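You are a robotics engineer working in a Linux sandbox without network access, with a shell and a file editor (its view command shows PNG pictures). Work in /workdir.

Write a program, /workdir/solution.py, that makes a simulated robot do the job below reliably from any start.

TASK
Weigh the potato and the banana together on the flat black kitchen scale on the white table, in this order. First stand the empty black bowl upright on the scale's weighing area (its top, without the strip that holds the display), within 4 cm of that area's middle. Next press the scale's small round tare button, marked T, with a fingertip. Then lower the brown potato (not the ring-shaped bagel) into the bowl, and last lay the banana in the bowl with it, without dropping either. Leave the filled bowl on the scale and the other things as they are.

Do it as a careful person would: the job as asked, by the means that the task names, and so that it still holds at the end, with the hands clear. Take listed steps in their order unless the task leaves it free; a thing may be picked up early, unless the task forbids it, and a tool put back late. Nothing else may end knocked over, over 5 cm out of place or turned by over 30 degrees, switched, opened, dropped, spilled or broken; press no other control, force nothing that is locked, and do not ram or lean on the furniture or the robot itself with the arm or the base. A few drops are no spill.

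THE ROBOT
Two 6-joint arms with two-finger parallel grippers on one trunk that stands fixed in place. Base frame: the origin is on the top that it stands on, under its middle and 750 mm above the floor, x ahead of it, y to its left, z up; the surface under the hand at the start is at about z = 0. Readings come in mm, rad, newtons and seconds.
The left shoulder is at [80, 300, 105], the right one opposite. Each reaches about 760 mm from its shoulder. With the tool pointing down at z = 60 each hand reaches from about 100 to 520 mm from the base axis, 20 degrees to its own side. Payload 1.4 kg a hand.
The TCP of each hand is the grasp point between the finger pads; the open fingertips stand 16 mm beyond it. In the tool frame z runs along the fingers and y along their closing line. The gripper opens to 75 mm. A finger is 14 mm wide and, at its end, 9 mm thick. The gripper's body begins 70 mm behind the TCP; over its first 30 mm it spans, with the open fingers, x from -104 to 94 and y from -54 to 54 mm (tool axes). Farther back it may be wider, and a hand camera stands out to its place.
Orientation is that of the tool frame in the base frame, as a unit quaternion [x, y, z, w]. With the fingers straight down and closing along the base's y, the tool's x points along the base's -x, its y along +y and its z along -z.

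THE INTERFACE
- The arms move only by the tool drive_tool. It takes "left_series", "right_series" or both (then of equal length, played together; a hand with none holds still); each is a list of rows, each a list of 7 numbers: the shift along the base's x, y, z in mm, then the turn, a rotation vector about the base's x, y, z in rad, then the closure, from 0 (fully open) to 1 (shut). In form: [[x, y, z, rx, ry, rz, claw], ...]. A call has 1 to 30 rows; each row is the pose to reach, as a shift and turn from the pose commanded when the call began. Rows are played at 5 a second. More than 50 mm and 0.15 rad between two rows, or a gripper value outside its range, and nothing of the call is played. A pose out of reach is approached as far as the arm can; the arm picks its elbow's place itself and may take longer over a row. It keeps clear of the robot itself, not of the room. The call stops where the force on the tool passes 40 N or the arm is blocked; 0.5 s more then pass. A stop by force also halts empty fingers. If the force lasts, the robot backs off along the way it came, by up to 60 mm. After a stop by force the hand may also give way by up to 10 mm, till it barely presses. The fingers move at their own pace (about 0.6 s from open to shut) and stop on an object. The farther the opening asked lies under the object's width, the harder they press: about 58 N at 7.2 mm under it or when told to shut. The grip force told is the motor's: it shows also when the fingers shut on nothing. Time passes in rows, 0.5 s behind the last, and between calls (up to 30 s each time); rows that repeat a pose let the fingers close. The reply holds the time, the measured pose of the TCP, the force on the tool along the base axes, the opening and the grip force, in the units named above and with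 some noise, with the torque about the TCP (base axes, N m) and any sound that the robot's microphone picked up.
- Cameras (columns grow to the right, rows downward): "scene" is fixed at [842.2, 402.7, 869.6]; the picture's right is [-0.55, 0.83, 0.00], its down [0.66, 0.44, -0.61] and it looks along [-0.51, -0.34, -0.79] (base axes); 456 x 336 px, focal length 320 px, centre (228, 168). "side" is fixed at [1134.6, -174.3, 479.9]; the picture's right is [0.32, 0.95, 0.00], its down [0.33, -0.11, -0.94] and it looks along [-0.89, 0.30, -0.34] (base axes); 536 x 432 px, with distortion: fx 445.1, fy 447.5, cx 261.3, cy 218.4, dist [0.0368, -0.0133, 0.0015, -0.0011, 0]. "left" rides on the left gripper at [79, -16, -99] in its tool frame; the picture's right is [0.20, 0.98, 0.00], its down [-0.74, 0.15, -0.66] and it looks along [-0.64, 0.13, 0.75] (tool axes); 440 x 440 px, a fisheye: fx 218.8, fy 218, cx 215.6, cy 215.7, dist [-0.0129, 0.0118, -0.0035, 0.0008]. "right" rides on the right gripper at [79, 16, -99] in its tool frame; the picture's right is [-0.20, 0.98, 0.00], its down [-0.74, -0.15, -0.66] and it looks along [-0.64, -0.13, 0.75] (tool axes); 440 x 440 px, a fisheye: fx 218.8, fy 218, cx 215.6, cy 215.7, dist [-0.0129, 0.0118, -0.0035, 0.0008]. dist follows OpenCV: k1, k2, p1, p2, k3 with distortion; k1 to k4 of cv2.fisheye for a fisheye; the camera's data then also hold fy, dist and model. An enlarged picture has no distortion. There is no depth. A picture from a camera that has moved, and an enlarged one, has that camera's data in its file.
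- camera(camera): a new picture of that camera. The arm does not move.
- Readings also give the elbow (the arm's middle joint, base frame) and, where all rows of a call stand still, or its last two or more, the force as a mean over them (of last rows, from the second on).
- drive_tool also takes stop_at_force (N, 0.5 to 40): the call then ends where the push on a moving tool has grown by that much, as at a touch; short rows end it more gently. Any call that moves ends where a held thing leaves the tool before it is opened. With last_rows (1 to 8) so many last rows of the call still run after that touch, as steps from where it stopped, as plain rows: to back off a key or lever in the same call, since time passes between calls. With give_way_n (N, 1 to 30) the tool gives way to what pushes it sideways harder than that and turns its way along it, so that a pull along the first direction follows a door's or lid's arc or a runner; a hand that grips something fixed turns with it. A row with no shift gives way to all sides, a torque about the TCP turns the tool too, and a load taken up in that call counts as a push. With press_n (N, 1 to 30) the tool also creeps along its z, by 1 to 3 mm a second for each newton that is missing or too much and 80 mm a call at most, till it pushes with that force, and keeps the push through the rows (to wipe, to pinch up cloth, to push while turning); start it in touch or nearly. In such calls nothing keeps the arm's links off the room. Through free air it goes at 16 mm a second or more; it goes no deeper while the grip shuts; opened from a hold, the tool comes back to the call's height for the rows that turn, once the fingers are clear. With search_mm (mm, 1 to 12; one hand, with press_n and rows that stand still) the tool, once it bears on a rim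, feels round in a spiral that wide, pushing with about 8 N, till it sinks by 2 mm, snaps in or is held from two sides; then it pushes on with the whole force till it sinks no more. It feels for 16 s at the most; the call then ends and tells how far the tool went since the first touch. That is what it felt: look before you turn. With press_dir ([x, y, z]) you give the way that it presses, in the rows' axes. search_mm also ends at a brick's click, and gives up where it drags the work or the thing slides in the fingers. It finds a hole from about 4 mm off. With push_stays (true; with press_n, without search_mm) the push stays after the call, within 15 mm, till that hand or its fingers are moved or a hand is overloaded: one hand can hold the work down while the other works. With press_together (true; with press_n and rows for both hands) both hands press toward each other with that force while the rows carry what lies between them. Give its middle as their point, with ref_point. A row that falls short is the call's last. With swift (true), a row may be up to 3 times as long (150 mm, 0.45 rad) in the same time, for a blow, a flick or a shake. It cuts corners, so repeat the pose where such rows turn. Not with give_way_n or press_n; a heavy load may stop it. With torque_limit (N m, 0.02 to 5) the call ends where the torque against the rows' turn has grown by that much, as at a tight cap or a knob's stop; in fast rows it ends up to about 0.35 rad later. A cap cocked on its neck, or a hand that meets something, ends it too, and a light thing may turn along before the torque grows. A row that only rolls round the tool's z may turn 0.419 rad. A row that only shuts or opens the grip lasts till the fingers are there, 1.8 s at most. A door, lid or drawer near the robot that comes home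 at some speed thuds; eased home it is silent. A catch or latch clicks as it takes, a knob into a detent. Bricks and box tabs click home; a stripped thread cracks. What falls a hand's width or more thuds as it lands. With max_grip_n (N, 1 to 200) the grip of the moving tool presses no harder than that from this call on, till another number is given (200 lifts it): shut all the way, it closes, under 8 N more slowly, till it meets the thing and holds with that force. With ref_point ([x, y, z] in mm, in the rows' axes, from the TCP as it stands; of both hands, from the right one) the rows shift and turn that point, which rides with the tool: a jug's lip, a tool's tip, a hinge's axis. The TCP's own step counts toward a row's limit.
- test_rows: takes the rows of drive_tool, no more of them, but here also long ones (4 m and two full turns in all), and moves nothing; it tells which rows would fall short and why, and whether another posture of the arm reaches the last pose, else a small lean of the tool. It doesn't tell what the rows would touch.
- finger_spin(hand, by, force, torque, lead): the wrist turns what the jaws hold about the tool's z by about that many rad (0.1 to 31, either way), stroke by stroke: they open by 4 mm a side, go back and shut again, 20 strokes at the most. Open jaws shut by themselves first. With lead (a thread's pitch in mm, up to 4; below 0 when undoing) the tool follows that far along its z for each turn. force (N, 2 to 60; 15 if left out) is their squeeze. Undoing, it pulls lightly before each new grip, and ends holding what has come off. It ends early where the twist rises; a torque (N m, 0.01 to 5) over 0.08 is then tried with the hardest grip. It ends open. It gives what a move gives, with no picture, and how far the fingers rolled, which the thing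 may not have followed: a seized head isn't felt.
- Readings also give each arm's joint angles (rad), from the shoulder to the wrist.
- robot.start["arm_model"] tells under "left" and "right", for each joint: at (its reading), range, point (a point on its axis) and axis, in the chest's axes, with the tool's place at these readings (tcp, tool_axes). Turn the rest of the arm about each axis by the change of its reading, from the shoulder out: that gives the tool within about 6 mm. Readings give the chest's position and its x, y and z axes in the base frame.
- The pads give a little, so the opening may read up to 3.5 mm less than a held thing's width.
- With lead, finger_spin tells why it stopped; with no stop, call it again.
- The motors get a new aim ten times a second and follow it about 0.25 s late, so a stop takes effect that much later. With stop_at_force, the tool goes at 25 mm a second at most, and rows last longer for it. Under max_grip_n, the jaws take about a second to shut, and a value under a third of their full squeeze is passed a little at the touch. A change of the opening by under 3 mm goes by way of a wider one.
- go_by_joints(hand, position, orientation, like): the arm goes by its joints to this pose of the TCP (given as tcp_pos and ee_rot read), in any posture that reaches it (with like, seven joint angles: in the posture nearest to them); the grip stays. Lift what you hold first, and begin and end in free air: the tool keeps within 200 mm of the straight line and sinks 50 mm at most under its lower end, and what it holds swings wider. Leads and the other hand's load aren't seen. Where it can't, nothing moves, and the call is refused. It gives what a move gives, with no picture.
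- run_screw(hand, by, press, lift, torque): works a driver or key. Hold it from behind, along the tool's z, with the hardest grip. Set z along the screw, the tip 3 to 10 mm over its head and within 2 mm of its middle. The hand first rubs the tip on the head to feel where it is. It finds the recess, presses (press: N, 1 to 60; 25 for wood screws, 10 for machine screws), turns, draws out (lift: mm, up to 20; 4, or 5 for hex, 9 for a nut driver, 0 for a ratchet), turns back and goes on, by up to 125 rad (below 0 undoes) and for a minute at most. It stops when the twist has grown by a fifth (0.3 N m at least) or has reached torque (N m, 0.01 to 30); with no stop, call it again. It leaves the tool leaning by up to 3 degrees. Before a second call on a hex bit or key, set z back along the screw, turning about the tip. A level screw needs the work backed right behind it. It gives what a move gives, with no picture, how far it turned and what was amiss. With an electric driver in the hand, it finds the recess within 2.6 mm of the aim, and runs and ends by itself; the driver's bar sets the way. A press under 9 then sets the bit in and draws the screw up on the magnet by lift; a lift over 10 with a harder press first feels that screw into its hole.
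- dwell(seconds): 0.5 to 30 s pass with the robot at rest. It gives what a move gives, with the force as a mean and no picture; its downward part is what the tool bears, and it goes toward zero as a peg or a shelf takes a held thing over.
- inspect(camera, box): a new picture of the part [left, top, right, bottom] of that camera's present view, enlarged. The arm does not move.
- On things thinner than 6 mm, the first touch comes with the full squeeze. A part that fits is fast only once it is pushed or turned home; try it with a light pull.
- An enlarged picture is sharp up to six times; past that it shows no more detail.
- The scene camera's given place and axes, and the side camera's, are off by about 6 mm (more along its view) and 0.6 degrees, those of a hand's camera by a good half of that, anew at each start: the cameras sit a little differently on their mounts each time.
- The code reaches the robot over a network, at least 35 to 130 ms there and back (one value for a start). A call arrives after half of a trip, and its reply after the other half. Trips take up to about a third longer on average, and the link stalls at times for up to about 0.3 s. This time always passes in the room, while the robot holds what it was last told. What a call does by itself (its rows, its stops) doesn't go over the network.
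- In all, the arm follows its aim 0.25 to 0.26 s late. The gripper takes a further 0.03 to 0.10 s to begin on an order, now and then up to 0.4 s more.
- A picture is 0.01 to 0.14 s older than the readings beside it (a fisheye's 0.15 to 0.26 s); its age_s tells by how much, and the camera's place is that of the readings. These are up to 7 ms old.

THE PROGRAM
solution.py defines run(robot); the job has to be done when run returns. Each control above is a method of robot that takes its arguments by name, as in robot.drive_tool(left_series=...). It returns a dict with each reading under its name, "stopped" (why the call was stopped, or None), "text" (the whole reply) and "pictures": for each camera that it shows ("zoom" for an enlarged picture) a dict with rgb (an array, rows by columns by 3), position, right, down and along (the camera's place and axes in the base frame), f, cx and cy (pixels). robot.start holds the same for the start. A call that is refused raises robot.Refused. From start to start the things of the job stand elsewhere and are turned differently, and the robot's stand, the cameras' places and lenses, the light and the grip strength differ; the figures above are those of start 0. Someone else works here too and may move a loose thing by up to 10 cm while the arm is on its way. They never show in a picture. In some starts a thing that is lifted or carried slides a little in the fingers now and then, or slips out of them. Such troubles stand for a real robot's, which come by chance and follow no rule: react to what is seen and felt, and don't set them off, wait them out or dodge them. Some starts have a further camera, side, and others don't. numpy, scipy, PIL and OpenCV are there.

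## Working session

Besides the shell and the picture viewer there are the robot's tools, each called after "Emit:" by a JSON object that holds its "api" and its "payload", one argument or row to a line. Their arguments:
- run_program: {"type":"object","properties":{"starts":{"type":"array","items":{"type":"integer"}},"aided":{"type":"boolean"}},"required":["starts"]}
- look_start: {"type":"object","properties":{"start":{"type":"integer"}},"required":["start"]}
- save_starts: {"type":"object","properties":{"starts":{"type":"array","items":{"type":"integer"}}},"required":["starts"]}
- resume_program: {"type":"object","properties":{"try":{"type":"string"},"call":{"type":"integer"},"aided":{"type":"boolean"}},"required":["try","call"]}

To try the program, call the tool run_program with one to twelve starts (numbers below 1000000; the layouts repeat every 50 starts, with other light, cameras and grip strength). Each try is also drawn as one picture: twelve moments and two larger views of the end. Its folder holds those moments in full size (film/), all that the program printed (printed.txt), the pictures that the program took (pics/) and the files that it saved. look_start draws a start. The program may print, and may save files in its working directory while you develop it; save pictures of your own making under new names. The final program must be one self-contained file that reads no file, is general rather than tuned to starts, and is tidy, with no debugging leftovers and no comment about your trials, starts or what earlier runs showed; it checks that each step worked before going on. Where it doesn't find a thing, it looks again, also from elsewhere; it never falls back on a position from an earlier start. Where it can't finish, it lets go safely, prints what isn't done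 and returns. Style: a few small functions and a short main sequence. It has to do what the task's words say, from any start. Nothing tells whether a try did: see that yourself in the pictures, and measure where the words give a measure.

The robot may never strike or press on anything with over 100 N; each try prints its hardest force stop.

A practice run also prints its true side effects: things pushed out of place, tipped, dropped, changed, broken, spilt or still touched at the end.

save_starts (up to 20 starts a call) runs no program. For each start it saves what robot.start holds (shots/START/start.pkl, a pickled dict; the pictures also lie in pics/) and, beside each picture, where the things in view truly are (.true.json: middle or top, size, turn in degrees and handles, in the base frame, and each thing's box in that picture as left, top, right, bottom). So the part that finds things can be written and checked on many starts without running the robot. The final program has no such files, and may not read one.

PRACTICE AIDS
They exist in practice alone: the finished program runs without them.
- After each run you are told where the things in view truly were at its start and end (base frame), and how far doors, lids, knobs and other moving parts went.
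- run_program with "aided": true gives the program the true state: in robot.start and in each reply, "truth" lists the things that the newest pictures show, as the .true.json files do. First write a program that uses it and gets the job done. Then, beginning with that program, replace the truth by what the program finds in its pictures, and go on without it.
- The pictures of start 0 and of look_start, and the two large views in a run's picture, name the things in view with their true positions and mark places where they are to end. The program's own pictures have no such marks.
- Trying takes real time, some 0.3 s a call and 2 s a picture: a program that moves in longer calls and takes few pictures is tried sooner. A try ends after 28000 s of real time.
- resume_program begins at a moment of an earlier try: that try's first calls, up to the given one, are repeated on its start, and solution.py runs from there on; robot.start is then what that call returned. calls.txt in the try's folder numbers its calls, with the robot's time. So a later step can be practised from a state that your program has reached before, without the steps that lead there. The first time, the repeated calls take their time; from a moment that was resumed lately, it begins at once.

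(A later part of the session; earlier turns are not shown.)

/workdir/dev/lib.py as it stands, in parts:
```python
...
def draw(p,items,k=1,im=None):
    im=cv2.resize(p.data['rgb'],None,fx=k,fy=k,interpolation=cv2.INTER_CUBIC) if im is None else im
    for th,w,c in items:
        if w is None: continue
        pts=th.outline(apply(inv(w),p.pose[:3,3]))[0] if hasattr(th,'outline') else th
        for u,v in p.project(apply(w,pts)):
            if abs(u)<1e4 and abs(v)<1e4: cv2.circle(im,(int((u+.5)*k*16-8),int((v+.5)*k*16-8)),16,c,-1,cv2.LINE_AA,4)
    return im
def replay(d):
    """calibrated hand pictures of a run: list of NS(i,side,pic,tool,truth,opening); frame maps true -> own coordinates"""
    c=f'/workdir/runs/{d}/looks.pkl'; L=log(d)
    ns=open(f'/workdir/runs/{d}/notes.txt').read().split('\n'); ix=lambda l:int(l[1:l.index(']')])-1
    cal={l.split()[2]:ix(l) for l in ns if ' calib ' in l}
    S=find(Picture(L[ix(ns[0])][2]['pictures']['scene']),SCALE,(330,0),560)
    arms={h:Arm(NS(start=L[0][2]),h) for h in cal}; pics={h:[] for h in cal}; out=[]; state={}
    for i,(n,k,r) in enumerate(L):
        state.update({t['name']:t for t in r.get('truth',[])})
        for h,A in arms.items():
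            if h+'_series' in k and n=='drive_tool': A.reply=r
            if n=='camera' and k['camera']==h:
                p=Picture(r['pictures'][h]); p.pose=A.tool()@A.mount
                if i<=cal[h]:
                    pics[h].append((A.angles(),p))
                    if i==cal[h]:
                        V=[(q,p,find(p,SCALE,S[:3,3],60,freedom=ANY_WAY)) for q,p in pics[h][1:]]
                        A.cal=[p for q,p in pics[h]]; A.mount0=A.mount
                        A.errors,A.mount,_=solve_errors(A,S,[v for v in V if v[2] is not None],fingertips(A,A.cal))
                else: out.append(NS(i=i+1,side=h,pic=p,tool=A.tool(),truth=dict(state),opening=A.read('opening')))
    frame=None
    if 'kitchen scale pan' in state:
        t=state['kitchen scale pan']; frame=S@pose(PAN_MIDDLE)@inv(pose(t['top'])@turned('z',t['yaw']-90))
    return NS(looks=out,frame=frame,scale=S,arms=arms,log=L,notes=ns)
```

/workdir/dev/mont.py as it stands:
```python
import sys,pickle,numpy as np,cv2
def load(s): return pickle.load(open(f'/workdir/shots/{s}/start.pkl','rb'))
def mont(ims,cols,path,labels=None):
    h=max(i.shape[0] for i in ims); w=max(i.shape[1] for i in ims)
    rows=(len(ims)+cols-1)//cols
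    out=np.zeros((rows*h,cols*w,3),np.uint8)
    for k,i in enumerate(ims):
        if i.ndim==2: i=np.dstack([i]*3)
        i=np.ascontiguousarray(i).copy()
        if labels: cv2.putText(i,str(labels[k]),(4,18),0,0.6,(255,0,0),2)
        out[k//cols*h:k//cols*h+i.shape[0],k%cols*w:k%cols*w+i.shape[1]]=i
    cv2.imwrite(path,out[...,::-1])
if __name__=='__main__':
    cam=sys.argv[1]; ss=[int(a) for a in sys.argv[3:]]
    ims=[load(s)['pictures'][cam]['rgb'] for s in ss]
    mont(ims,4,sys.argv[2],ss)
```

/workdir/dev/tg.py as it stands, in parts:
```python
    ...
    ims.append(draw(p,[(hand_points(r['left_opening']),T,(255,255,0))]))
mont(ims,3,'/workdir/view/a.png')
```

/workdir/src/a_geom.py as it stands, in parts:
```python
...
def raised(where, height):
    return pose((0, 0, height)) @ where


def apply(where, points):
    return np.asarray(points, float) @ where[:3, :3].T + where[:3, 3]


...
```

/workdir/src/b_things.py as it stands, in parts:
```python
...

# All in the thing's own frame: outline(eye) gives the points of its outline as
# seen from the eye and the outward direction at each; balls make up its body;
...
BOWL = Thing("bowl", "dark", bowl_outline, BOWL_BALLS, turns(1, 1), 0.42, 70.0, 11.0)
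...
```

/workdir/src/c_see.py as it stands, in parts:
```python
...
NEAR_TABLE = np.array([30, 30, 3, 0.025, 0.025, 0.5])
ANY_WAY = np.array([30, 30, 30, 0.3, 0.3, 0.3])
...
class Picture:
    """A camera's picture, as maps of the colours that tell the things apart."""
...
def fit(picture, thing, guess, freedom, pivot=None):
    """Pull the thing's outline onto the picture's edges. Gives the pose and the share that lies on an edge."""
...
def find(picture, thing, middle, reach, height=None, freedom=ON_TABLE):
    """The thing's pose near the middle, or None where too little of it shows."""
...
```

Emit:
{"api": "run_program", "payload": {
  "starts": [21,22,23,25,26,29,56,58],
  "aided": true
}}

```text
start 21: the program ran to its end; ended at 344 s after 183 calls; force stops 0; side effects: none; picture: runs/012_start21/film.png
truly, at the start (base frame, mm): takeout bowl middle [326.0, 210.0, 35.0], turned 50.0 degrees; kitchen scale pan top [412.0, -20.0, 18.0], turned 90.0 degrees; kitchen scale tare button middle [516.0, 35.0, 19.0], slid to -0.0 (shut 0.0, open 2.0); potato middle [480.0, -170.0, 24.0], turned 30.0 degrees; banana middle [205.0, 58.0, 16.0]; wide usb plug middle [404.0, -388.0, 3.0], turned 40.0 degrees; raisin bagel middle [240.0, -143.0, 19.0]; cross screwdriver middle [340.0, -560.0, 15.0], turned -172.0 degrees; carrot middle [360.0, 600.0, 16.0], turned -105.0 degrees; kitchen scale middle [430.0, -20.0, 9.0], turned 90.0 degrees; apple middle [230.0, 540.0, 33.0], turned -150.0 degrees; chilli middle [241.0, -28.0, 9.0], turned 180.0 degrees; onion middle [120.0, 500.0, 39.0], turned -170.0 degrees; long usb cable middle [112.0, -470.0, 2.0]; laptop power button middle [280.0, -679.0, 9.0], slid to -0.0 (shut 0.0, open 2.0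); tape wad middle [5.0, -458.0, 4.0], turned 150.0 degrees
truly, at the end (base frame, mm): takeout bowl middle [413.0, -31.0, 53.0], turned 42.0 degrees; kitchen scale pan top [412.0, -20.0, 18.0], turned 90.0 degrees; kitchen scale tare button middle [516.0, 35.0, 19.0], slid to -0.0 (shut 0.0, open 2.0); potato middle [423.0, -50.0, 46.0], turned 58.0 degrees; banana middle [438.0, -6.0, 63.0]; apple middle [230.0, 540.0, 33.0], turned -150.0 degrees; cross screwdriver middle [340.0, -560.0, 15.0], turned -172.0 degrees; wide usb plug middle [404.0, -388.0, 3.0], turned 40.0 degrees; carrot middle [360.0, 600.0, 16.0], turned -105.0 degrees; onion middle [120.0, 500.0, 39.0], turned -170.0 degrees; long usb cable middle [112.0, -470.0, 2.0]; tape wad middle [5.0, -458.0, 4.0], turned 150.0 degrees; paper cup middle [-20.0, 480.0, 56.0], turned 180.0 degrees; raisin bagel middle [240.0, -143.0, 19.0]; pencil middle [114.0, -720.0, 4.0], turned 156.0 degrees; dinner plate middle [50.0, 700.0, 13.0], turned 180.0 degrees
truly, parts that move: kitchen scale tare button slides from 0 (shut) to 2 (open) mm: -0 at the start, -0 to 1.5 on the way, -0 at the end; laptop power button slides from 0 (shut) to 2 (open) mm: -0 at the start, -0 to -0 on the way, -0 at the end; laptop lid turns from 0 (shut) to 125 (open) degrees: 108.1 at the start, 108.1 to 108.1 on the way, 108.1 at the end
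test drop; looking again
test drop; looking again
Done: the potato and the banana are in the tared bowl on the scale.

start 22: the program ran to its end; ended at 474 s after 247 calls; force stops 0; side effects: none; picture: runs/012_start22/film.png
truly, at the start (base frame, mm): takeout bowl middle [341.0, 312.0, 35.0], turned -122.0 degrees; kitchen scale pan top [412.0, 80.0, 18.0], turned 90.0 degrees; kitchen scale tare button middle [516.0, 135.0, 19.0], slid to -0.0 (shut 0.0, open 2.0); potato middle [318.0, -197.0, 24.0], turned -55.0 degrees; banana middle [205.0, 158.0, 16.0]; wide usb plug middle [404.0, -288.0, 3.0], turned 40.0 degrees; cross screwdriver middle [340.0, -460.0, 15.0], turned -172.0 degrees; kitchen scale middle [430.0, 80.0, 9.0], turned 90.0 degrees; chilli middle [241.0, 72.0, 9.0], turned 180.0 degrees; raisin bagel middle [240.0, -43.0, 19.0]; long usb cable middle [112.0, -370.0, 2.0]; laptop power button middle [280.0, -579.0, 9.0], slid to -0.0 (shut 0.0, open 2.0); apple middle [230.0, 640.0, 33.0], turned -150.0 degrees; carrot middle [360.0, 700.0, 16.0], turned -105.0 degrees; tape wad middle [5.0, -358.0, 4.0], turned 150.0 degrees; onion middle [120.0, 600.0, 39.0], turned -170.0 degrees
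truly, at the end (base frame, mm): takeout bowl middle [380.0, 204.0, 45.0], turned -116.0 degrees; kitchen scale pan top [412.0, 80.0, 18.0], turned 90.0 degrees; kitchen scale tare button middle [516.0, 135.0, 19.0], slid to -0.0 (shut 0.0, open 2.0); potato middle [318.0, -197.0, 24.0], turned -55.0 degrees; banana middle [205.0, 158.0, 16.0]; cross screwdriver middle [340.0, -460.0, 15.0], turned -172.0 degrees; long usb cable middle [112.0, -370.0, 2.0]; apple middle [230.0, 640.0, 33.0], turned -150.0 degrees; wide usb plug middle [404.0, -288.0, 3.0], turned 40.0 degrees; onion middle [120.0, 600.0, 39.0], turned -170.0 degrees; pencil middle [114.0, -620.0, 4.0], turned 156.0 degrees; laptop lid middle [212.0, -745.0, 121.0], turned to 108.1 degrees (shut 0.0, open 125.0); laptop middle [357.0, -745.0, 8.0], turned 90.0 degrees; paper cup middle [-20.0, 580.0, 56.0], turned 180.0 degrees; chilli middle [241.0, 72.0, 9.0], turned 180.0 degrees; kitchen scale middle [430.0, 80.0, 9.0], turned 90.0 degrees
truly, parts that move: kitchen scale tare button slides from 0 (shut) to 2 (open) mm: -0 at the start, -0 to -0 on the way, -0 at the end; laptop power button slides from 0 (shut) to 2 (open) mm: -0 at the start, -0 to -0 on the way, -0 at the end; laptop lid turns from 0 (shut) to 125 (open) degrees: 108.1 at the start, 108.1 to 108.1 on the way, 108.1 at the end
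test drop; looking again
the bowl is not found; looking again
the bowl is not found; looking again
the bowl is not found; looking again
the bowl does not stand on the scale. Not done: stand the bowl on the scale, tare, put the potato in the bowl, lay the banana in the bowl.

start 23: the program ran to its end; ended at 391 s after 216 calls; force stops 0; side effects: none; picture: runs/012_start23/film.png
truly, at the start (base frame, mm): takeout bowl middle [287.0, 274.0, 35.0], turned 52.0 degrees; kitchen scale pan top [362.0, 30.0, 18.0], turned 90.0 degrees; kitchen scale tare button middle [466.0, 85.0, 19.0], slid to -0.0 (shut 0.0, open 2.0); potato middle [408.0, -217.0, 24.0], turned -42.0 degrees; banana middle [155.0, 108.0, 16.0]; wide usb plug middle [354.0, -338.0, 3.0], turned 40.0 degrees; cross screwdriver middle [290.0, -510.0, 15.0], turned -172.0 degrees; kitchen scale middle [380.0, 30.0, 9.0], turned 90.0 degrees; raisin bagel middle [190.0, -93.0, 19.0]; carrot middle [310.0, 650.0, 16.0], turned -105.0 degrees; chilli middle [191.0, 22.0, 9.0], turned 180.0 degrees; apple middle [180.0, 590.0, 33.0], turned -150.0 degrees; long usb cable middle [62.0, -420.0, 2.0]; onion middle [70.0, 550.0, 39.0], turned -170.0 degrees
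truly, at the end (base frame, mm): takeout bowl middle [359.0, 18.0, 53.0], turned 60.0 degrees; kitchen scale pan top [362.0, 30.0, 18.0], turned 90.0 degrees; kitchen scale tare button middle [466.0, 85.0, 19.0], slid to -0.0 (shut 0.0, open 2.0); potato middle [370.0, 12.0, 46.0], turned 25.0 degrees; banana middle [324.0, 9.0, 63.0]; cross screwdriver middle [290.0, -510.0, 15.0], turned -172.0 degrees; wide usb plug middle [354.0, -338.0, 3.0], turned 40.0 degrees; apple middle [180.0, 590.0, 33.0], turned -150.0 degrees; carrot middle [310.0, 650.0, 16.0], turned -105.0 degrees; laptop power button middle [230.0, -629.0, 9.0], slid to -0.0 (shut 0.0, open 2.0); onion middle [70.0, 550.0, 39.0], turned -170.0 degrees; long usb cable middle [62.0, -420.0, 2.0]; pencil middle [64.0, -670.0, 4.0], turned 156.0 degrees; tape wad middle [-45.0, -408.0, 4.0], turned 150.0 degrees; paper cup middle [-70.0, 530.0, 56.0], turned 180.0 degrees; laptop lid middle [162.0, -795.0, 121.0], turned to 108.1 degrees (shut 0.0, open 125.0)
truly, parts that move: kitchen scale tare button slides from 0 (shut) to 2 (open) mm: -0 at the start, -0 to 2 on the way, -0 at the end; laptop power button slides from 0 (shut) to 2 (open) mm: -0 at the start, -0 to -0 on the way, -0 at the end; laptop lid turns from 0 (shut) to 125 (open) degrees: 108.1 at the start, 108.1 to 108.1 on the way, 108.1 at the end
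test drop; looking again
test drop; looking again
test drop; looking again
Done: the potato and the banana are in the tared bowl on the scale.

start 25: the program ran to its end; ended at 373 s after 202 calls; force stops 0; side effects: none; picture: runs/012_start25/film.png
truly, at the start (base frame, mm): takeout bowl middle [426.0, 376.0, 35.0], turned 139.0 degrees; kitchen scale pan top [362.0, 80.0, 18.0], turned 90.0 degrees; kitchen scale tare button middle [466.0, 135.0, 19.0], slid to -0.0 (shut 0.0, open 2.0); potato middle [333.0, -186.0, 24.0], turned -30.0 degrees; banana middle [155.0, 158.0, 16.0]; wide usb plug middle [354.0, -288.0, 3.0], turned 40.0 degrees; cross screwdriver middle [290.0, -460.0, 15.0], turned -172.0 degrees; kitchen scale middle [380.0, 80.0, 9.0], turned 90.0 degrees; chilli middle [191.0, 72.0, 9.0], turned 180.0 degrees; raisin bagel middle [190.0, -43.0, 19.0]; laptop power button middle [230.0, -579.0, 9.0], slid to -0.0 (shut 0.0, open 2.0); long usb cable middle [62.0, -370.0, 2.0]; carrot middle [310.0, 700.0, 16.0], turned -105.0 degrees; apple middle [180.0, 640.0, 33.0], turned -150.0 degrees
truly, at the end (base frame, mm): takeout bowl middle [367.0, 74.0, 53.0], turned 142.0 degrees; kitchen scale pan top [362.0, 80.0, 18.0], turned 90.0 degrees; kitchen scale tare button middle [466.0, 135.0, 19.0], slid to -0.0 (shut 0.0, open 2.0); potato middle [374.0, 84.0, 46.0], turned -19.0 degrees; banana middle [332.0, 73.0, 63.0]; cross screwdriver middle [290.0, -460.0, 15.0], turned -172.0 degrees; laptop power button middle [230.0, -579.0, 9.0], slid to -0.0 (shut 0.0, open 2.0); wide usb plug middle [354.0, -288.0, 3.0], turned 40.0 degrees; apple middle [180.0, 640.0, 33.0], turned -150.0 degrees; carrot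 middle [310.0, 700.0, 16.0], turned -105.0 degrees; long usb cable middle [62.0, -370.0, 2.0]; onion middle [70.0, 600.0, 39.0], turned -170.0 degrees; pencil middle [64.0, -620.0, 4.0], turned 156.0 degrees; laptop lid middle [162.0, -745.0, 121.0], turned to 108.1 degrees (shut 0.0, open 125.0); laptop middle [307.0, -745.0, 8.0], turned 90.0 degrees; tape wad middle [-45.0, -358.0, 4.0], turned 150.0 degrees
truly, parts that move: kitchen scale tare button slides from 0 (shut) to 2 (open) mm: -0 at the start, -0 to 2 on the way, -0 at the end; laptop power button slides from 0 (shut) to 2 (open) mm: -0 at the start, -0 to -0 on the way, -0 at the end; laptop lid turns from 0 (shut) to 125 (open) degrees: 108.1 at the start, 108.1 to 108.1 on the way, 108.1 at the end; clamp jaw slides from -27 (shut) to 30 (open) mm: -0.8 at the start, -0.8 to -0.8 on the way, -0.8 at the end; clamp release lever turns from 0 (shut) to 20 (open) degrees: -0 at the start, -0 to -0 on the way, -0 at the end
test drop; looking again
test drop; looking again
Done: the potato and the banana are in the tared bowl on the scale.

start 26: the program ran to its end; ended at 321 s after 173 calls; force stops 0; side effects: none; picture: runs/012_start26/film.png
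truly, at the start (base frame, mm): takeout bowl middle [337.0, 327.0, 35.0], turned 60.0 degrees; kitchen scale pan top [412.0, 30.0, 18.0], turned 90.0 degrees; kitchen scale tare button middle [516.0, 85.0, 19.0], slid to -0.0 (shut 0.0, open 2.0); potato middle [457.0, -255.0, 24.0], turned -33.0 degrees; banana middle [205.0, 108.0, 16.0]; wide usb plug middle [404.0, -338.0, 3.0], turned 40.0 degrees; cross screwdriver middle [340.0, -510.0, 15.0], turned -172.0 degrees; raisin bagel middle [240.0, -93.0, 19.0]; kitchen scale middle [430.0, 30.0, 9.0], turned 90.0 degrees; chilli middle [241.0, 22.0, 9.0], turned 180.0 degrees; long usb cable middle [112.0, -420.0, 2.0]; carrot middle [360.0, 650.0, 16.0], turned -105.0 degrees; apple middle [230.0, 590.0, 33.0], turned -150.0 degrees; laptop power button middle [280.0, -629.0, 9.0], slid to -0.0 (shut 0.0, open 2.0); onion middle [120.0, 550.0, 39.0], turned -170.0 degrees
truly, at the end (base frame, mm): takeout bowl middle [412.0, 27.0, 53.0], turned 58.0 degrees; kitchen scale pan top [412.0, 30.0, 18.0], turned 90.0 degrees; kitchen scale tare button middle [516.0, 85.0, 19.0], slid to -0.0 (shut 0.0, open 2.0); potato middle [415.0, 10.0, 46.0], turned 7.0 degrees; banana middle [437.0, 49.0, 62.0]; cross screwdriver middle [340.0, -510.0, 15.0], turned -172.0 degrees; apple middle [230.0, 590.0, 33.0], turned -150.0 degrees; wide usb plug middle [404.0, -338.0, 3.0], turned 40.0 degrees; onion middle [120.0, 550.0, 39.0], turned -170.0 degrees; laptop power button middle [280.0, -629.0, 9.0], slid to -0.0 (shut 0.0, open 2.0); long usb cable middle [112.0, -420.0, 2.0]; carrot middle [360.0, 650.0, 16.0], turned -105.0 degrees; pencil middle [114.0, -670.0, 4.0], turned 156.0 degrees; tape wad middle [5.0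, -408.0, 4.0], turned 150.0 degrees; paper cup middle [-20.0, 530.0, 56.0], turned 180.0 degrees; laptop lid middle [212.0, -795.0, 121.0], turned to 108.1 degrees (shut 0.0, open 125.0)
truly, parts that move: kitchen scale tare button slides from 0 (shut) to 2 (open) mm: -0 at the start, -0 to 1.8 on the way, -0 at the end; laptop power button slides from 0 (shut) to 2 (open) mm: -0 at the start, -0 to -0 on the way, -0 at the end; laptop lid turns from 0 (shut) to 125 (open) degrees: 108.1 at the start, 108.1 to 108.1 on the way, 108.1 at the end
test drop; looking again
test drop; looking again
Done: the potato and the banana are in the tared bowl on the scale.

start 29: the program ran to its end; ended at 394 s after 208 calls; force stops 0; side effects: none; picture: runs/012_start29/film.png
truly, at the start (base frame, mm): takeout bowl middle [307.0, 323.0, 35.0], turned 60.0 degrees; kitchen scale pan top [412.0, 30.0, 18.0], turned 90.0 degrees; kitchen scale tare button middle [516.0, 85.0, 19.0], slid to -0.0 (shut 0.0, open 2.0); potato middle [318.0, -278.0, 24.0], turned -129.0 degrees; banana middle [205.0, 108.0, 16.0]; wide usb plug middle [404.0, -338.0, 3.0], turned 40.0 degrees; cross screwdriver middle [340.0, -510.0, 15.0], turned -172.0 degrees; raisin bagel middle [240.0, -93.0, 19.0]; kitchen scale middle [430.0, 30.0, 9.0], turned 90.0 degrees; chilli middle [241.0, 22.0, 9.0], turned 180.0 degrees; long usb cable middle [112.0, -420.0, 2.0]; carrot middle [360.0, 650.0, 16.0], turned -105.0 degrees; apple middle [230.0, 590.0, 33.0], turned -150.0 degrees; laptop power button middle [280.0, -629.0, 9.0], slid to -0.0 (shut 0.0, open 2.0); onion middle [120.0, 550.0, 39.0], turned -170.0 degrees; tape wad middle [5.0, -408.0, 4.0], turned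 150.0 degrees
truly, at the end (base frame, mm): takeout bowl middle [415.0, 27.0, 53.0], turned 59.0 degrees; kitchen scale pan top [412.0, 30.0, 18.0], turned 90.0 degrees; potato middle [430.0, 18.0, 46.0], turned -102.0 degrees; banana middle [414.0, 62.0, 62.0]; cross screwdriver middle [340.0, -510.0, 15.0], turned -172.0 degrees; apple middle [230.0, 590.0, 33.0], turned -150.0 degrees; long usb cable middle [112.0, -420.0, 2.0]; onion middle [120.0, 550.0, 39.0], turned -170.0 degrees; wide usb plug middle [404.0, -338.0, 3.0], turned 40.0 degrees; laptop power button middle [280.0, -629.0, 9.0], slid to -0.0 (shut 0.0, open 2.0); tape wad middle [5.0, -408.0, 4.0], turned 150.0 degrees; pencil middle [114.0, -670.0, 4.0], turned 156.0 degrees; paper cup middle [-20.0, 530.0, 56.0], turned 180.0 degrees; laptop lid middle [212.0, -795.0, 121.0], turned to 108.1 degrees (shut 0.0, open 125.0); raisin bagel middle [240.0, -93.0, 19.0]; laptop middle [357.0, -795.0, 8.0], turned 90.0 degrees
truly, parts that move: kitchen scale tare button slides from 0 (shut) to 2 (open) mm: -0 at the start, -0 to 2 on the way, -0 at the end; laptop power button slides from 0 (shut) to 2 (open) mm: -0 at the start, -0 to -0 on the way, -0 at the end; laptop lid turns from 0 (shut) to 125 (open) degrees: 108.1 at the start, 108.1 to 108.1 on the way, 108.1 at the end; clamp jaw slides from -27 (shut) to 30 (open) mm: -0.8 at the start, -0.8 to -0.8 on the way, -0.8 at the end
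test drop; looking again
test drop; looking again
test drop; looking again
Done: the potato and the banana are in the tared bowl on the scale.

start 56: the program ran to its end; ended at 332 s after 182 calls; force stops 0; side effects: none; picture: runs/012_start56/film.png
truly, at the start (base frame, mm): takeout bowl middle [390.0, -253.0, 35.0], turned 112.0 degrees; kitchen scale pan top [238.0, 20.0, 18.0], turned -90.0 degrees; kitchen scale tare button middle [134.0, -35.0, 19.0], slid to -0.0 (shut 0.0, open 2.0); potato middle [405.0, 239.0, 24.0], turned -168.0 degrees; banana middle [445.0, -58.0, 16.0]; raisin bagel middle [410.0, 143.0, 19.0]; wide usb plug middle [246.0, 388.0, 3.0], turned -140.0 degrees; long usb cable middle [538.0, 470.0, 2.0]; onion middle [530.0, -500.0, 39.0], turned 10.0 degrees; apple middle [420.0, -540.0, 33.0], turned 30.0 degrees; chilli middle [409.0, 28.0, 9.0], turned 0.0 degrees; cross screwdriver middle [310.0, 560.0, 15.0], turned 8.0 degrees; carrot middle [290.0, -600.0, 16.0], turned 75.0 degrees; paper cup middle [670.0, -480.0, 56.0], turned 0.0 degrees; kitchen scale middle [220.0, 20.0, 9.0], turned -90.0 degrees; slim usb plug middle [736.0, 400.0, 3.0], turned -98.0 degrees
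truly, at the end (base frame, mm): takeout bowl middle [245.0, 26.0, 53.0], turned 99.0 degrees; kitchen scale pan top [238.0, 20.0, 18.0], turned -90.0 degrees; kitchen scale tare button middle [134.0, -35.0, 19.0], slid to -0.0 (shut 0.0, open 2.0); potato middle [252.0, 7.0, 46.0], turned -142.0 degrees; banana middle [270.0, 49.0, 62.0]; wide usb plug middle [246.0, 388.0, 3.0], turned -140.0 degrees; cross screwdriver middle [310.0, 560.0, 15.0], turned 8.0 degrees; carrot middle [290.0, -600.0, 16.0], turned 75.0 degrees; apple middle [420.0, -540.0, 33.0], turned 30.0 degrees; onion middle [530.0, -500.0, 39.0], turned 10.0 degrees; long usb cable middle [538.0, 470.0, 2.0]; masking tape middle [260.0, -760.0, 13.0], turned 0.0 degrees; raisin bagel middle [410.0, 143.0, 19.0]; tape wad middle [645.0, 458.0, 4.0], turned -30.0 degrees; paper cup middle [670.0, -480.0, 56.0], turned 0.0 degrees; dinner plate middle [600.0, -700.0, 13.0], turned 0.0 degrees
truly, parts that move: kitchen scale tare button slides from 0 (shut) to 2 (open) mm: -0 at the start, -0 to 1.7 on the way, -0 at the end; laptop power button slides from 0 (shut) to 2 (open) mm: -0 at the start, -0 to -0 on the way, -0 at the end; laptop lid turns from 0 (shut) to 125 (open) degrees: 108.1 at the start, 108.1 to 108.1 on the way, 108.1 at the end
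test drop; looking again
test drop; looking again
test drop; looking again
Done: the potato and the banana are in the tared bowl on the scale.

start 58: the program ran to its end; ended at 382 s after 211 calls; force stops 0; side effects: none; picture: runs/012_start58/film.png
truly, at the start (base frame, mm): takeout bowl middle [408.0, -147.0, 35.0], turned 174.0 degrees; kitchen scale pan top [238.0, 120.0, 18.0], turned -90.0 degrees; kitchen scale tare button middle [134.0, 65.0, 19.0], slid to -0.0 (shut 0.0, open 2.0); potato middle [244.0, 332.0, 24.0], turned 40.0 degrees; banana middle [445.0, 42.0, 16.0]; raisin bagel middle [410.0, 243.0, 19.0]; apple middle [420.0, -440.0, 33.0], turned 30.0 degrees; onion middle [530.0, -400.0, 39.0], turned 10.0 degrees; chilli middle [409.0, 128.0, 9.0], turned 0.0 degrees; carrot middle [290.0, -500.0, 16.0], turned 75.0 degrees; wide usb plug middle [246.0, 488.0, 3.0], turned -140.0 degrees; kitchen scale middle [220.0, 120.0, 9.0], turned -90.0 degrees; paper cup middle [670.0, -380.0, 56.0], turned 0.0 degrees; long usb cable middle [538.0, 570.0, 2.0]; dinner plate middle [600.0, -600.0, 13.0], turned 0.0 degrees; hex key middle [390.0, -670.0, 3.0], turned 85.0 degrees
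truly, at the end (base frame, mm): takeout bowl middle [260.0, 124.0, 53.0], turned -169.0 degrees; kitchen scale pan top [238.0, 120.0, 18.0], turned -90.0 degrees; kitchen scale tare button middle [134.0, 65.0, 19.0], slid to -0.0 (shut 0.0, open 2.0); potato middle [242.0, 121.0, 46.0], turned 26.0 degrees; banana middle [278.0, 155.0, 62.0]; carrot middle [290.0, -500.0, 16.0], turned 75.0 degrees; wide usb plug middle [246.0, 488.0, 3.0], turned -140.0 degrees; apple middle [420.0, -440.0, 33.0], turned 30.0 degrees; masking tape middle [260.0, -660.0, 13.0], turned 0.0 degrees; cross screwdriver middle [310.0, 660.0, 15.0], turned 8.0 degrees; raisin bagel middle [410.0, 243.0, 19.0]; hex key middle [390.0, -670.0, 3.0], turned 85.0 degrees; onion middle [530.0, -400.0, 39.0], turned 10.0 degrees; long usb cable middle [538.0, 570.0, 2.0]; kitchen scale middle [220.0, 120.0, 9.0], turned -90.0 degrees; chilli middle [409.0, 128.0, 9.0], turned 0.0 degrees
truly, parts that move: kitchen scale tare button slides from 0 (shut) to 2 (open) mm: -0 at the start, -0 to 1.9 on the way, -0 at the end; laptop power button slides from 0 (shut) to 2 (open) mm: -0 at the start, -0 to -0 on the way, -0 at the end
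test drop; looking again
test drop; looking again
test drop; looking again
Done: the potato and the banana are in the tared bowl on the scale.
```

```bash
cd /workdir/dev; grep -H -E "pressed|click" ../runs/01[12]*/notes.txt | cut -d/ -f3- | cut -c1-150 | sed 's/notes.txt://' ; grep -H INJECTED ../runs/012*/notes.txt | cut -d/ -f3- | sed 's/notes.txt://' | tr '\n' ' '; sed -n '/INJECTED/,$p' ../runs/012_start22/notes.txt | head -24 | cut -c1-120
```

```text
011_start12/[64]    !! drive_tool None ['heard: click']
011_start12/[64] pressed True [ 0.1 -0.4 -1.8] [ 6.4 -1.3  4.8]
011_start13/[68]    !! drive_tool None ['heard: click']
011_start13/[68] pressed True [ 0.9  0.3 -0.2] [ 4.  -0.4  4.9]
011_start15/[78]    !! drive_tool None ['heard: click']
011_start15/[78] pressed True [-1.  -0.3 -0.8] [6.4 0.6 5.9]
011_start16/[68]    !! drive_tool None ['heard: click']
011_start16/[68] pressed True [-1.2  0.4 -1.7] [ 4.8 -0.3  6.7]
011_start19/[60]    !! drive_tool None ['heard: click']
011_start19/[60] pressed True [-0.4  0.2 -1. ] [ 5.  -0.8  5.9]
011_start20/[66]    !! drive_tool None ['heard: click']
011_start20/[66] pressed True [ 0.5 -0.7 -0.4] [5.5 1.5 6.5]
011_start5/[66]    !! drive_tool None ['heard: click']
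011_start5/[66] pressed True [-0.4 -1.4 -2.1] [ 4.8 -1.3  4.3]
011_start6/[72]    !! drive_tool stopped in row 7 (left hand): the force on the tool changed by as much as was asked; the commanded pose now
011_start6/[72] pressed True [-0.4  0.4  0.5] [-1.  -0.1  2. ]
011_start7/[61]    !! drive_tool None ['heard: click']
011_start7/[61] pressed True [ 1.3 -0.5 -2.4] [ 3.2 -0.2  5.6]
011_start9/[69]    !! drive_tool stopped in row 6 (left hand): the force on the tool changed by as much as was asked; the commanded pose now
011_start9/[69] pressed True [-1.2 -0.3  0.4] [1.2 1.3 2.1]
012_start21/[94]    !! drive_tool None ['heard: click']
012_start21/[94] pressed True [ 0.9 -0.6 -3.2] [ 2.8 -0.8  2.5]
012_start23/[98]    !! drive_tool None ['heard: click']
012_start23/[98] pressed True [-0.2 -1.5 -0.6] [ 2.5 -0.4  6.7]
012_start25/[93]    !! drive_tool None ['heard: click']
012_start25/[93] pressed True [-1.8 -1.2 -1.8] [2.5 0.3 3.4]
012_start26/[64]    !! drive_tool None ['heard: click']
012_start26/[64] pressed True [ 0.4 -0.6 -1.2] [1.7 0.  3.6]
012_start29/[99]    !! drive_tool None ['heard: click']
012_start29/[99] pressed True [ 0.8  0.7 -2.2] [ 5.  -1.7  6.5]
012_start56/[92]    !! drive_tool stopped in row 7 (left hand): the force on the tool changed by as much as was asked; the commanded pose no
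012_start56/[92] pressed True [-0.4  1.2  1.3] [-1.2  1.9  2. ]
012_start58/[93]    !! drive_tool stopped in row 7 (left hand): the force on the tool changed by as much as was asked; the commanded pose no
012_start58/[93] pressed True [-0.5 -0.2  0.6] [-1.4  2.6  2.1]
012_start21/[40] INJECTED DROP 32 [244.5 233.   72. ] 012_start21/[149] INJECTED DROP 40 [211.9  73.7  87.6] 012_start22/[49] INJECTED DROP 32 [289.2 217.3 106.6] 012_start23/[41] INJECTED DROP 32 [259.6 339.3 104.5] 012_start23/[123] INJECTED DROP 16 [ 390.6 -217.2  110.2] 012_start23/[177] INJECTED DROP 40 [292.4  73.  151.6] 012_start25/[42] INJECTED DROP 32 [342.6 367.3  80.7] 012_start25/[155] INJECTED DROP 40 [158.3 177.1  43.9] 012_start26/[86] INJECTED DROP 16 [ 439.4 -248.5   49. ] 012_start26/[138] INJECTED DROP 40 [215.2 127.5 108.6] 012_start29/[42] INJECTED DROP 32 [271.6 388.2  71.5] 012_start29/[120] INJECTED DROP 16 [ 315.6 -281.    46.5] 012_start29/[167] INJECTED DROP 40 [229.  125.3  44.6] 012_start56/[45] INJECTED DROP 32 [170.2  14.5 100. ] 012_start56/[114] INJECTED DROP 16 [392.4 244.9  36.1] 012_start56/[174] INJECTED DROP 40 [280.2  41.8 148.4] 012_start58/[48] INJECTED DROP 32 [178.5  88.5  98. ] 012_start58/[121] INJECTED DROP 16 [244.5 330.9  60.3] 012_start58/[175] INJECTED DROP 40 [345.1  47.6 142.3] [49] INJECTED DROP 32 [289.2 217.3 106.6]
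[57] find bowl [15. 12. 11. 11.] [374.8 128.9  88. ]
[59] find bowl [16. 15.] [383.6  83.2  88. ]
[61] find bowl [22. 22. 11.  8.] [393.5 140.1  88. ]
[63] find bowl [48. 20. 19. 18.] [370.  219.2  70. ]
[64] passes left 9 every row is in reach
[64] plan bowl left 10.00 [302.1 237.4  56.3] [ 30.   -8.  -47.8] [328.9 105.4  74.3] [ 30.   -8.  -47.8]
[68] find bowl [  15.   13.  -99. -176.] [397.9 187.2  74.3]
[72] find bowl [48. 20. 18. 18.] [370.1 219.2  70. ]
[73] passes left 9 every row is in reach
[73] plan bowl left 10.00 [302.1 237.4  56.3] [ 30.   -8.  -47.8] [328.9 105.4  74.3] [ 30.   -8.  -47.8]
[77] find bowl [  17.  -29.  -52. -187.] [356.2 209.   77.9]
[81] find bowl [45. 42. 25. 20.] [350.5 174.1  70. ]
[82] passes left 9 every row is in reach
[82] plan bowl left 9.87 [289.5 209.3  74.3] [ 26.9 -15.5 -47.8] [335.9 122.3  74.3] [ 26.9 -15.5 -47.8]
[86] find bowl [-13. -16. -17. -42.] [339.2 224.   99.9]
[89] find bowl [29. 16. 16. 15.] [377.6 210.4  70. ]
[92] find bowl [39. 24. 16. 12.] [385.4 186.2  70. ]
[95] find bowl [37. 12.  8.  6.] [367.1 222.1  70. ]
[98] find bowl [18.] [ 662.9 -530.3   70. ]
[101] find bowl [39. 36. 18. 18.] [365.1 220.5  70. ]
[104] find bowl [] False
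[107] find bowl [28. 21. 20. 13.] [364.4 215.4  70. ]
[110] find bowl [14.] [373.9  36.1  70. ]
```

```bash
cd /workdir/dev; cat > x7.py <<'EOF'
from lib import *
import lib
R=replay('012_start22'); L=R.log
t=[t for n,k,r in L[60:] for t in r.get('truth',[]) if t['name']=='takeout bowl'][-1]; print(t)
print('own frame', apply(R.frame,t['centre']))
lib.note=lambda *a: print('    ',*a[2:])
ims=[]
def show(p,tag,mid,reach):
    for nm,fr in (('askew',np.array([30,30,10,.1,.1,.5])),('any',ANY_WAY)):
        w=find(p,BOWL,mid,reach,70,fr)
        print(tag,nm,None if w is None else (w[:3,3],w[:3,2]*57))
    ims.append(cv2.resize(draw(p,[(BOWL,w,(255,0,0))]),(440,400)))
for i in (62,71,80):
    n,k,r=L[i]; show(Picture(r['pictures'][k['camera']]),k['camera'],(330,0),560)
for o in R.looks:
    if o.i in (68,77,86,89,92): show(o.pic,o.i,(370,210),130)
cv2.imwrite('/workdir/view/a.png',np.vstack([np.hstack(ims[:4]),np.hstack(ims[4:8])])[...,::-1])
EOF
python3 x7.py
```

```text
{'name': 'takeout bowl', 'centre': [380.0, 204.0, 45.0], 'size': [171.0, 171.0, 70.0], 'yaw': -116.0, 'tilt': 13, 'foot_top_z': [-14.0, 104.0]}
own frame [370.5 215.1  45. ]
     [  81.   24.  -95. -295.] [369.  219.9  87.4]
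scene askew (array([369. , 219.9,  87.4]), array([ 0.1, 12.6, 55.6]))
     [ 96.  24.  11. -29.] [368.9 219.7  88.1]
scene any (array([368.9, 219.7,  88.1]), array([ 0.2, 12.8, 55.5]))
     [  81.   23. -217. -424.] [369.  219.9  87.5]
scene askew (array([369. , 219.9,  87.5]), array([ 0.1, 12.7, 55.6]))
     [ 96.  22.  10. -33.] [368.9 219.7  88.1]
scene any (array([368.9, 219.7,  88.1]), array([ 0.2, 12.8, 55.5]))
     [  89.   86.   14. -161.] [378.2 213.1  75.3]
side askew (array([378.2, 213.1,  75.3]), array([ 0.1, 12.4, 55.6]))
     [98. 91. 19.  8.] [364.8 213.3  72.1]
side any (array([364.8, 213.3,  72.1]), array([-0.5, 12.1, 55.7]))
     [62. 53. 41. 33.] [385.3 222.6  73.8]
68 askew (array([385.3, 222.6,  73.8]), array([ 0.2, 15.7, 54.8]))
     [78. 52. 38. 37.] [385.3 222.6  73.7]
68 any (array([385.3, 222.6,  73.7]), array([ 0.2, 15.7, 54.8]))
     [57. 49. 47. 33.] [386.5 222.9  70.9]
77 askew (array([386.5, 222.9,  70.9]), array([-1.6, 16. , 54.7]))
     [71. 55. 46. 43.] [386.3 222.9  71.2]
77 any (array([386.3, 222.9,  71.2]), array([-1.4, 16. , 54.7]))
     [74. 59. 45. 25.] [370.1 222.1  80.2]
86 askew (array([370.1, 222.1,  80.2]), array([-0.9, 12.9, 55.5]))
     [85. 71. 66. 42.] [370.1 222.1  80.3]
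86 any (array([370.1, 222.1,  80.3]), array([-0.9, 12.9, 55.5]))
     [ 39.  23.   5. -24.] [367.3 224.5  78.4]
89 askew None
     [49. 28. 23. 14.] [367.  224.8  78.9]
89 any (array([367. , 224.8,  78.9]), array([-1.2, 14.2, 55.2]))
     [50. 44. 18.] [372.  232.5  71.1]
92 askew (array([372. , 232.5,  71.1]), array([ 0.3, 12.6, 55.6]))
     [56. 52. 25.] [354.9 190.7  88.2]
92 any (array([354.9, 190.7,  88.2]), array([-0.9, 12.7, 55.6]))
```

View /workdir/view/a.png

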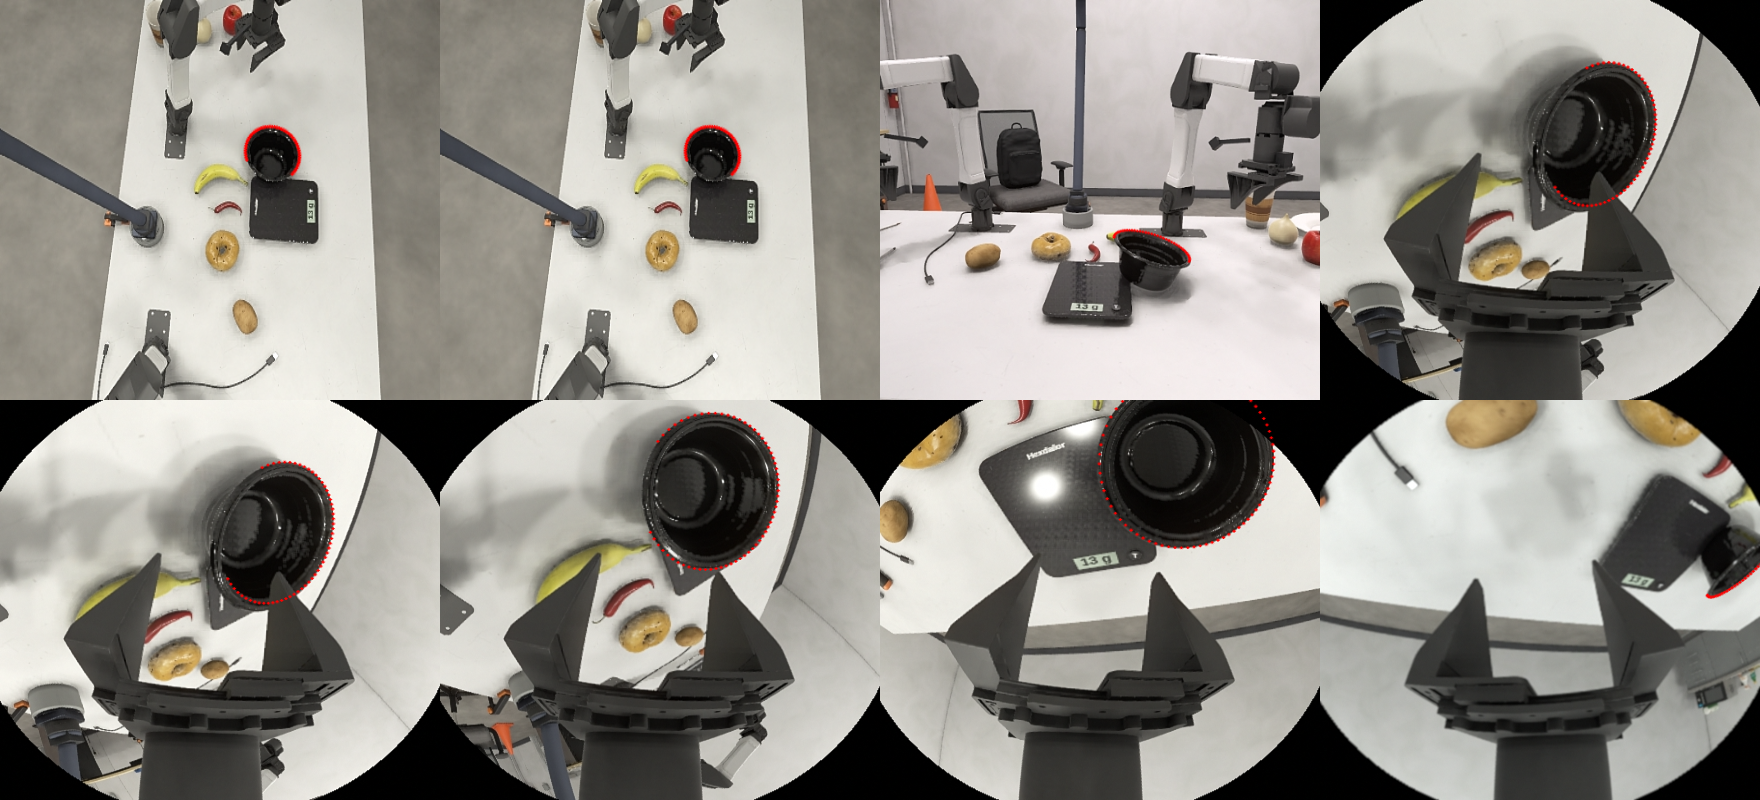

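```bash
cd /workdir/dev; cat > x8.py <<'EOF'
from lib import *
import lib
R=replay('012_start22'); L=R.log
n,k,r=L[62]; W=find(Picture(r['pictures']['scene']),BOWL,(330,0),560,70,ANY_WAY); print(W[:3,3])
for z in (70,88):
  for o in R.looks:
    if o.i in (68,77,86,89):
        for nm,fr in (('near',NEAR_TABLE),('any',ANY_WAY)):
            w,s=fit(o.pic,BOWL,raised(W,z-W[2,3]),fr); print(z,o.i,nm,'%.2f'%s,w[:3,3],w[:3,2]*57,end=' | ')
        print()
EOF
python3 x8.py
```

```text
[368.9 219.7  88.1]
70 68 near 0.75 [370.7 223.7  80.3] [-0.9 12.9 55.5] | 70 68 any 0.75 [370.6 223.6  80.3] [-1.  12.9 55.5] | 
70 77 near 0.81 [370.7 224.2  80.1] [-1.2 12.8 55.5] | 70 77 any 0.81 [370.6 224.2  80.1] [-1.2 12.8 55.5] | 
70 86 near 0.85 [370.  222.2  80.4] [-0.8 12.9 55.5] | 70 86 any 0.87 [370.1 222.2  80.3] [-0.9 12.9 55.5] | 
70 89 near 0.53 [367.3 224.5  78.2] [-1.3 13.7 55.3] | 70 89 any 0.51 [366.5 224.4  79. ] [-1.5 14.1 55.2] | 
88 68 near 0.75 [370.7 223.7  80.3] [-0.9 12.9 55.5] | 88 68 any 0.75 [370.7 223.6  80.3] [-1.  12.9 55.5] | 
88 77 near 0.81 [370.7 224.2  80.2] [-1.1 12.8 55.5] | 88 77 any 0.81 [370.7 224.2  80.1] [-1.2 12.8 55.5] | 
88 86 near 0.85 [370.1 222.2  80.4] [-0.9 12.9 55.5] | 88 86 any 0.84 [370.1 222.2  80.3] [-0.9 12.9 55.5] | 
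88 89 near 0.53 [367.3 224.6  78.8] [-1.1 14.  55.3] | 88 89 any 0.51 [367.1 224.6  78.7] [-1.3 14.  55.2] | 
```

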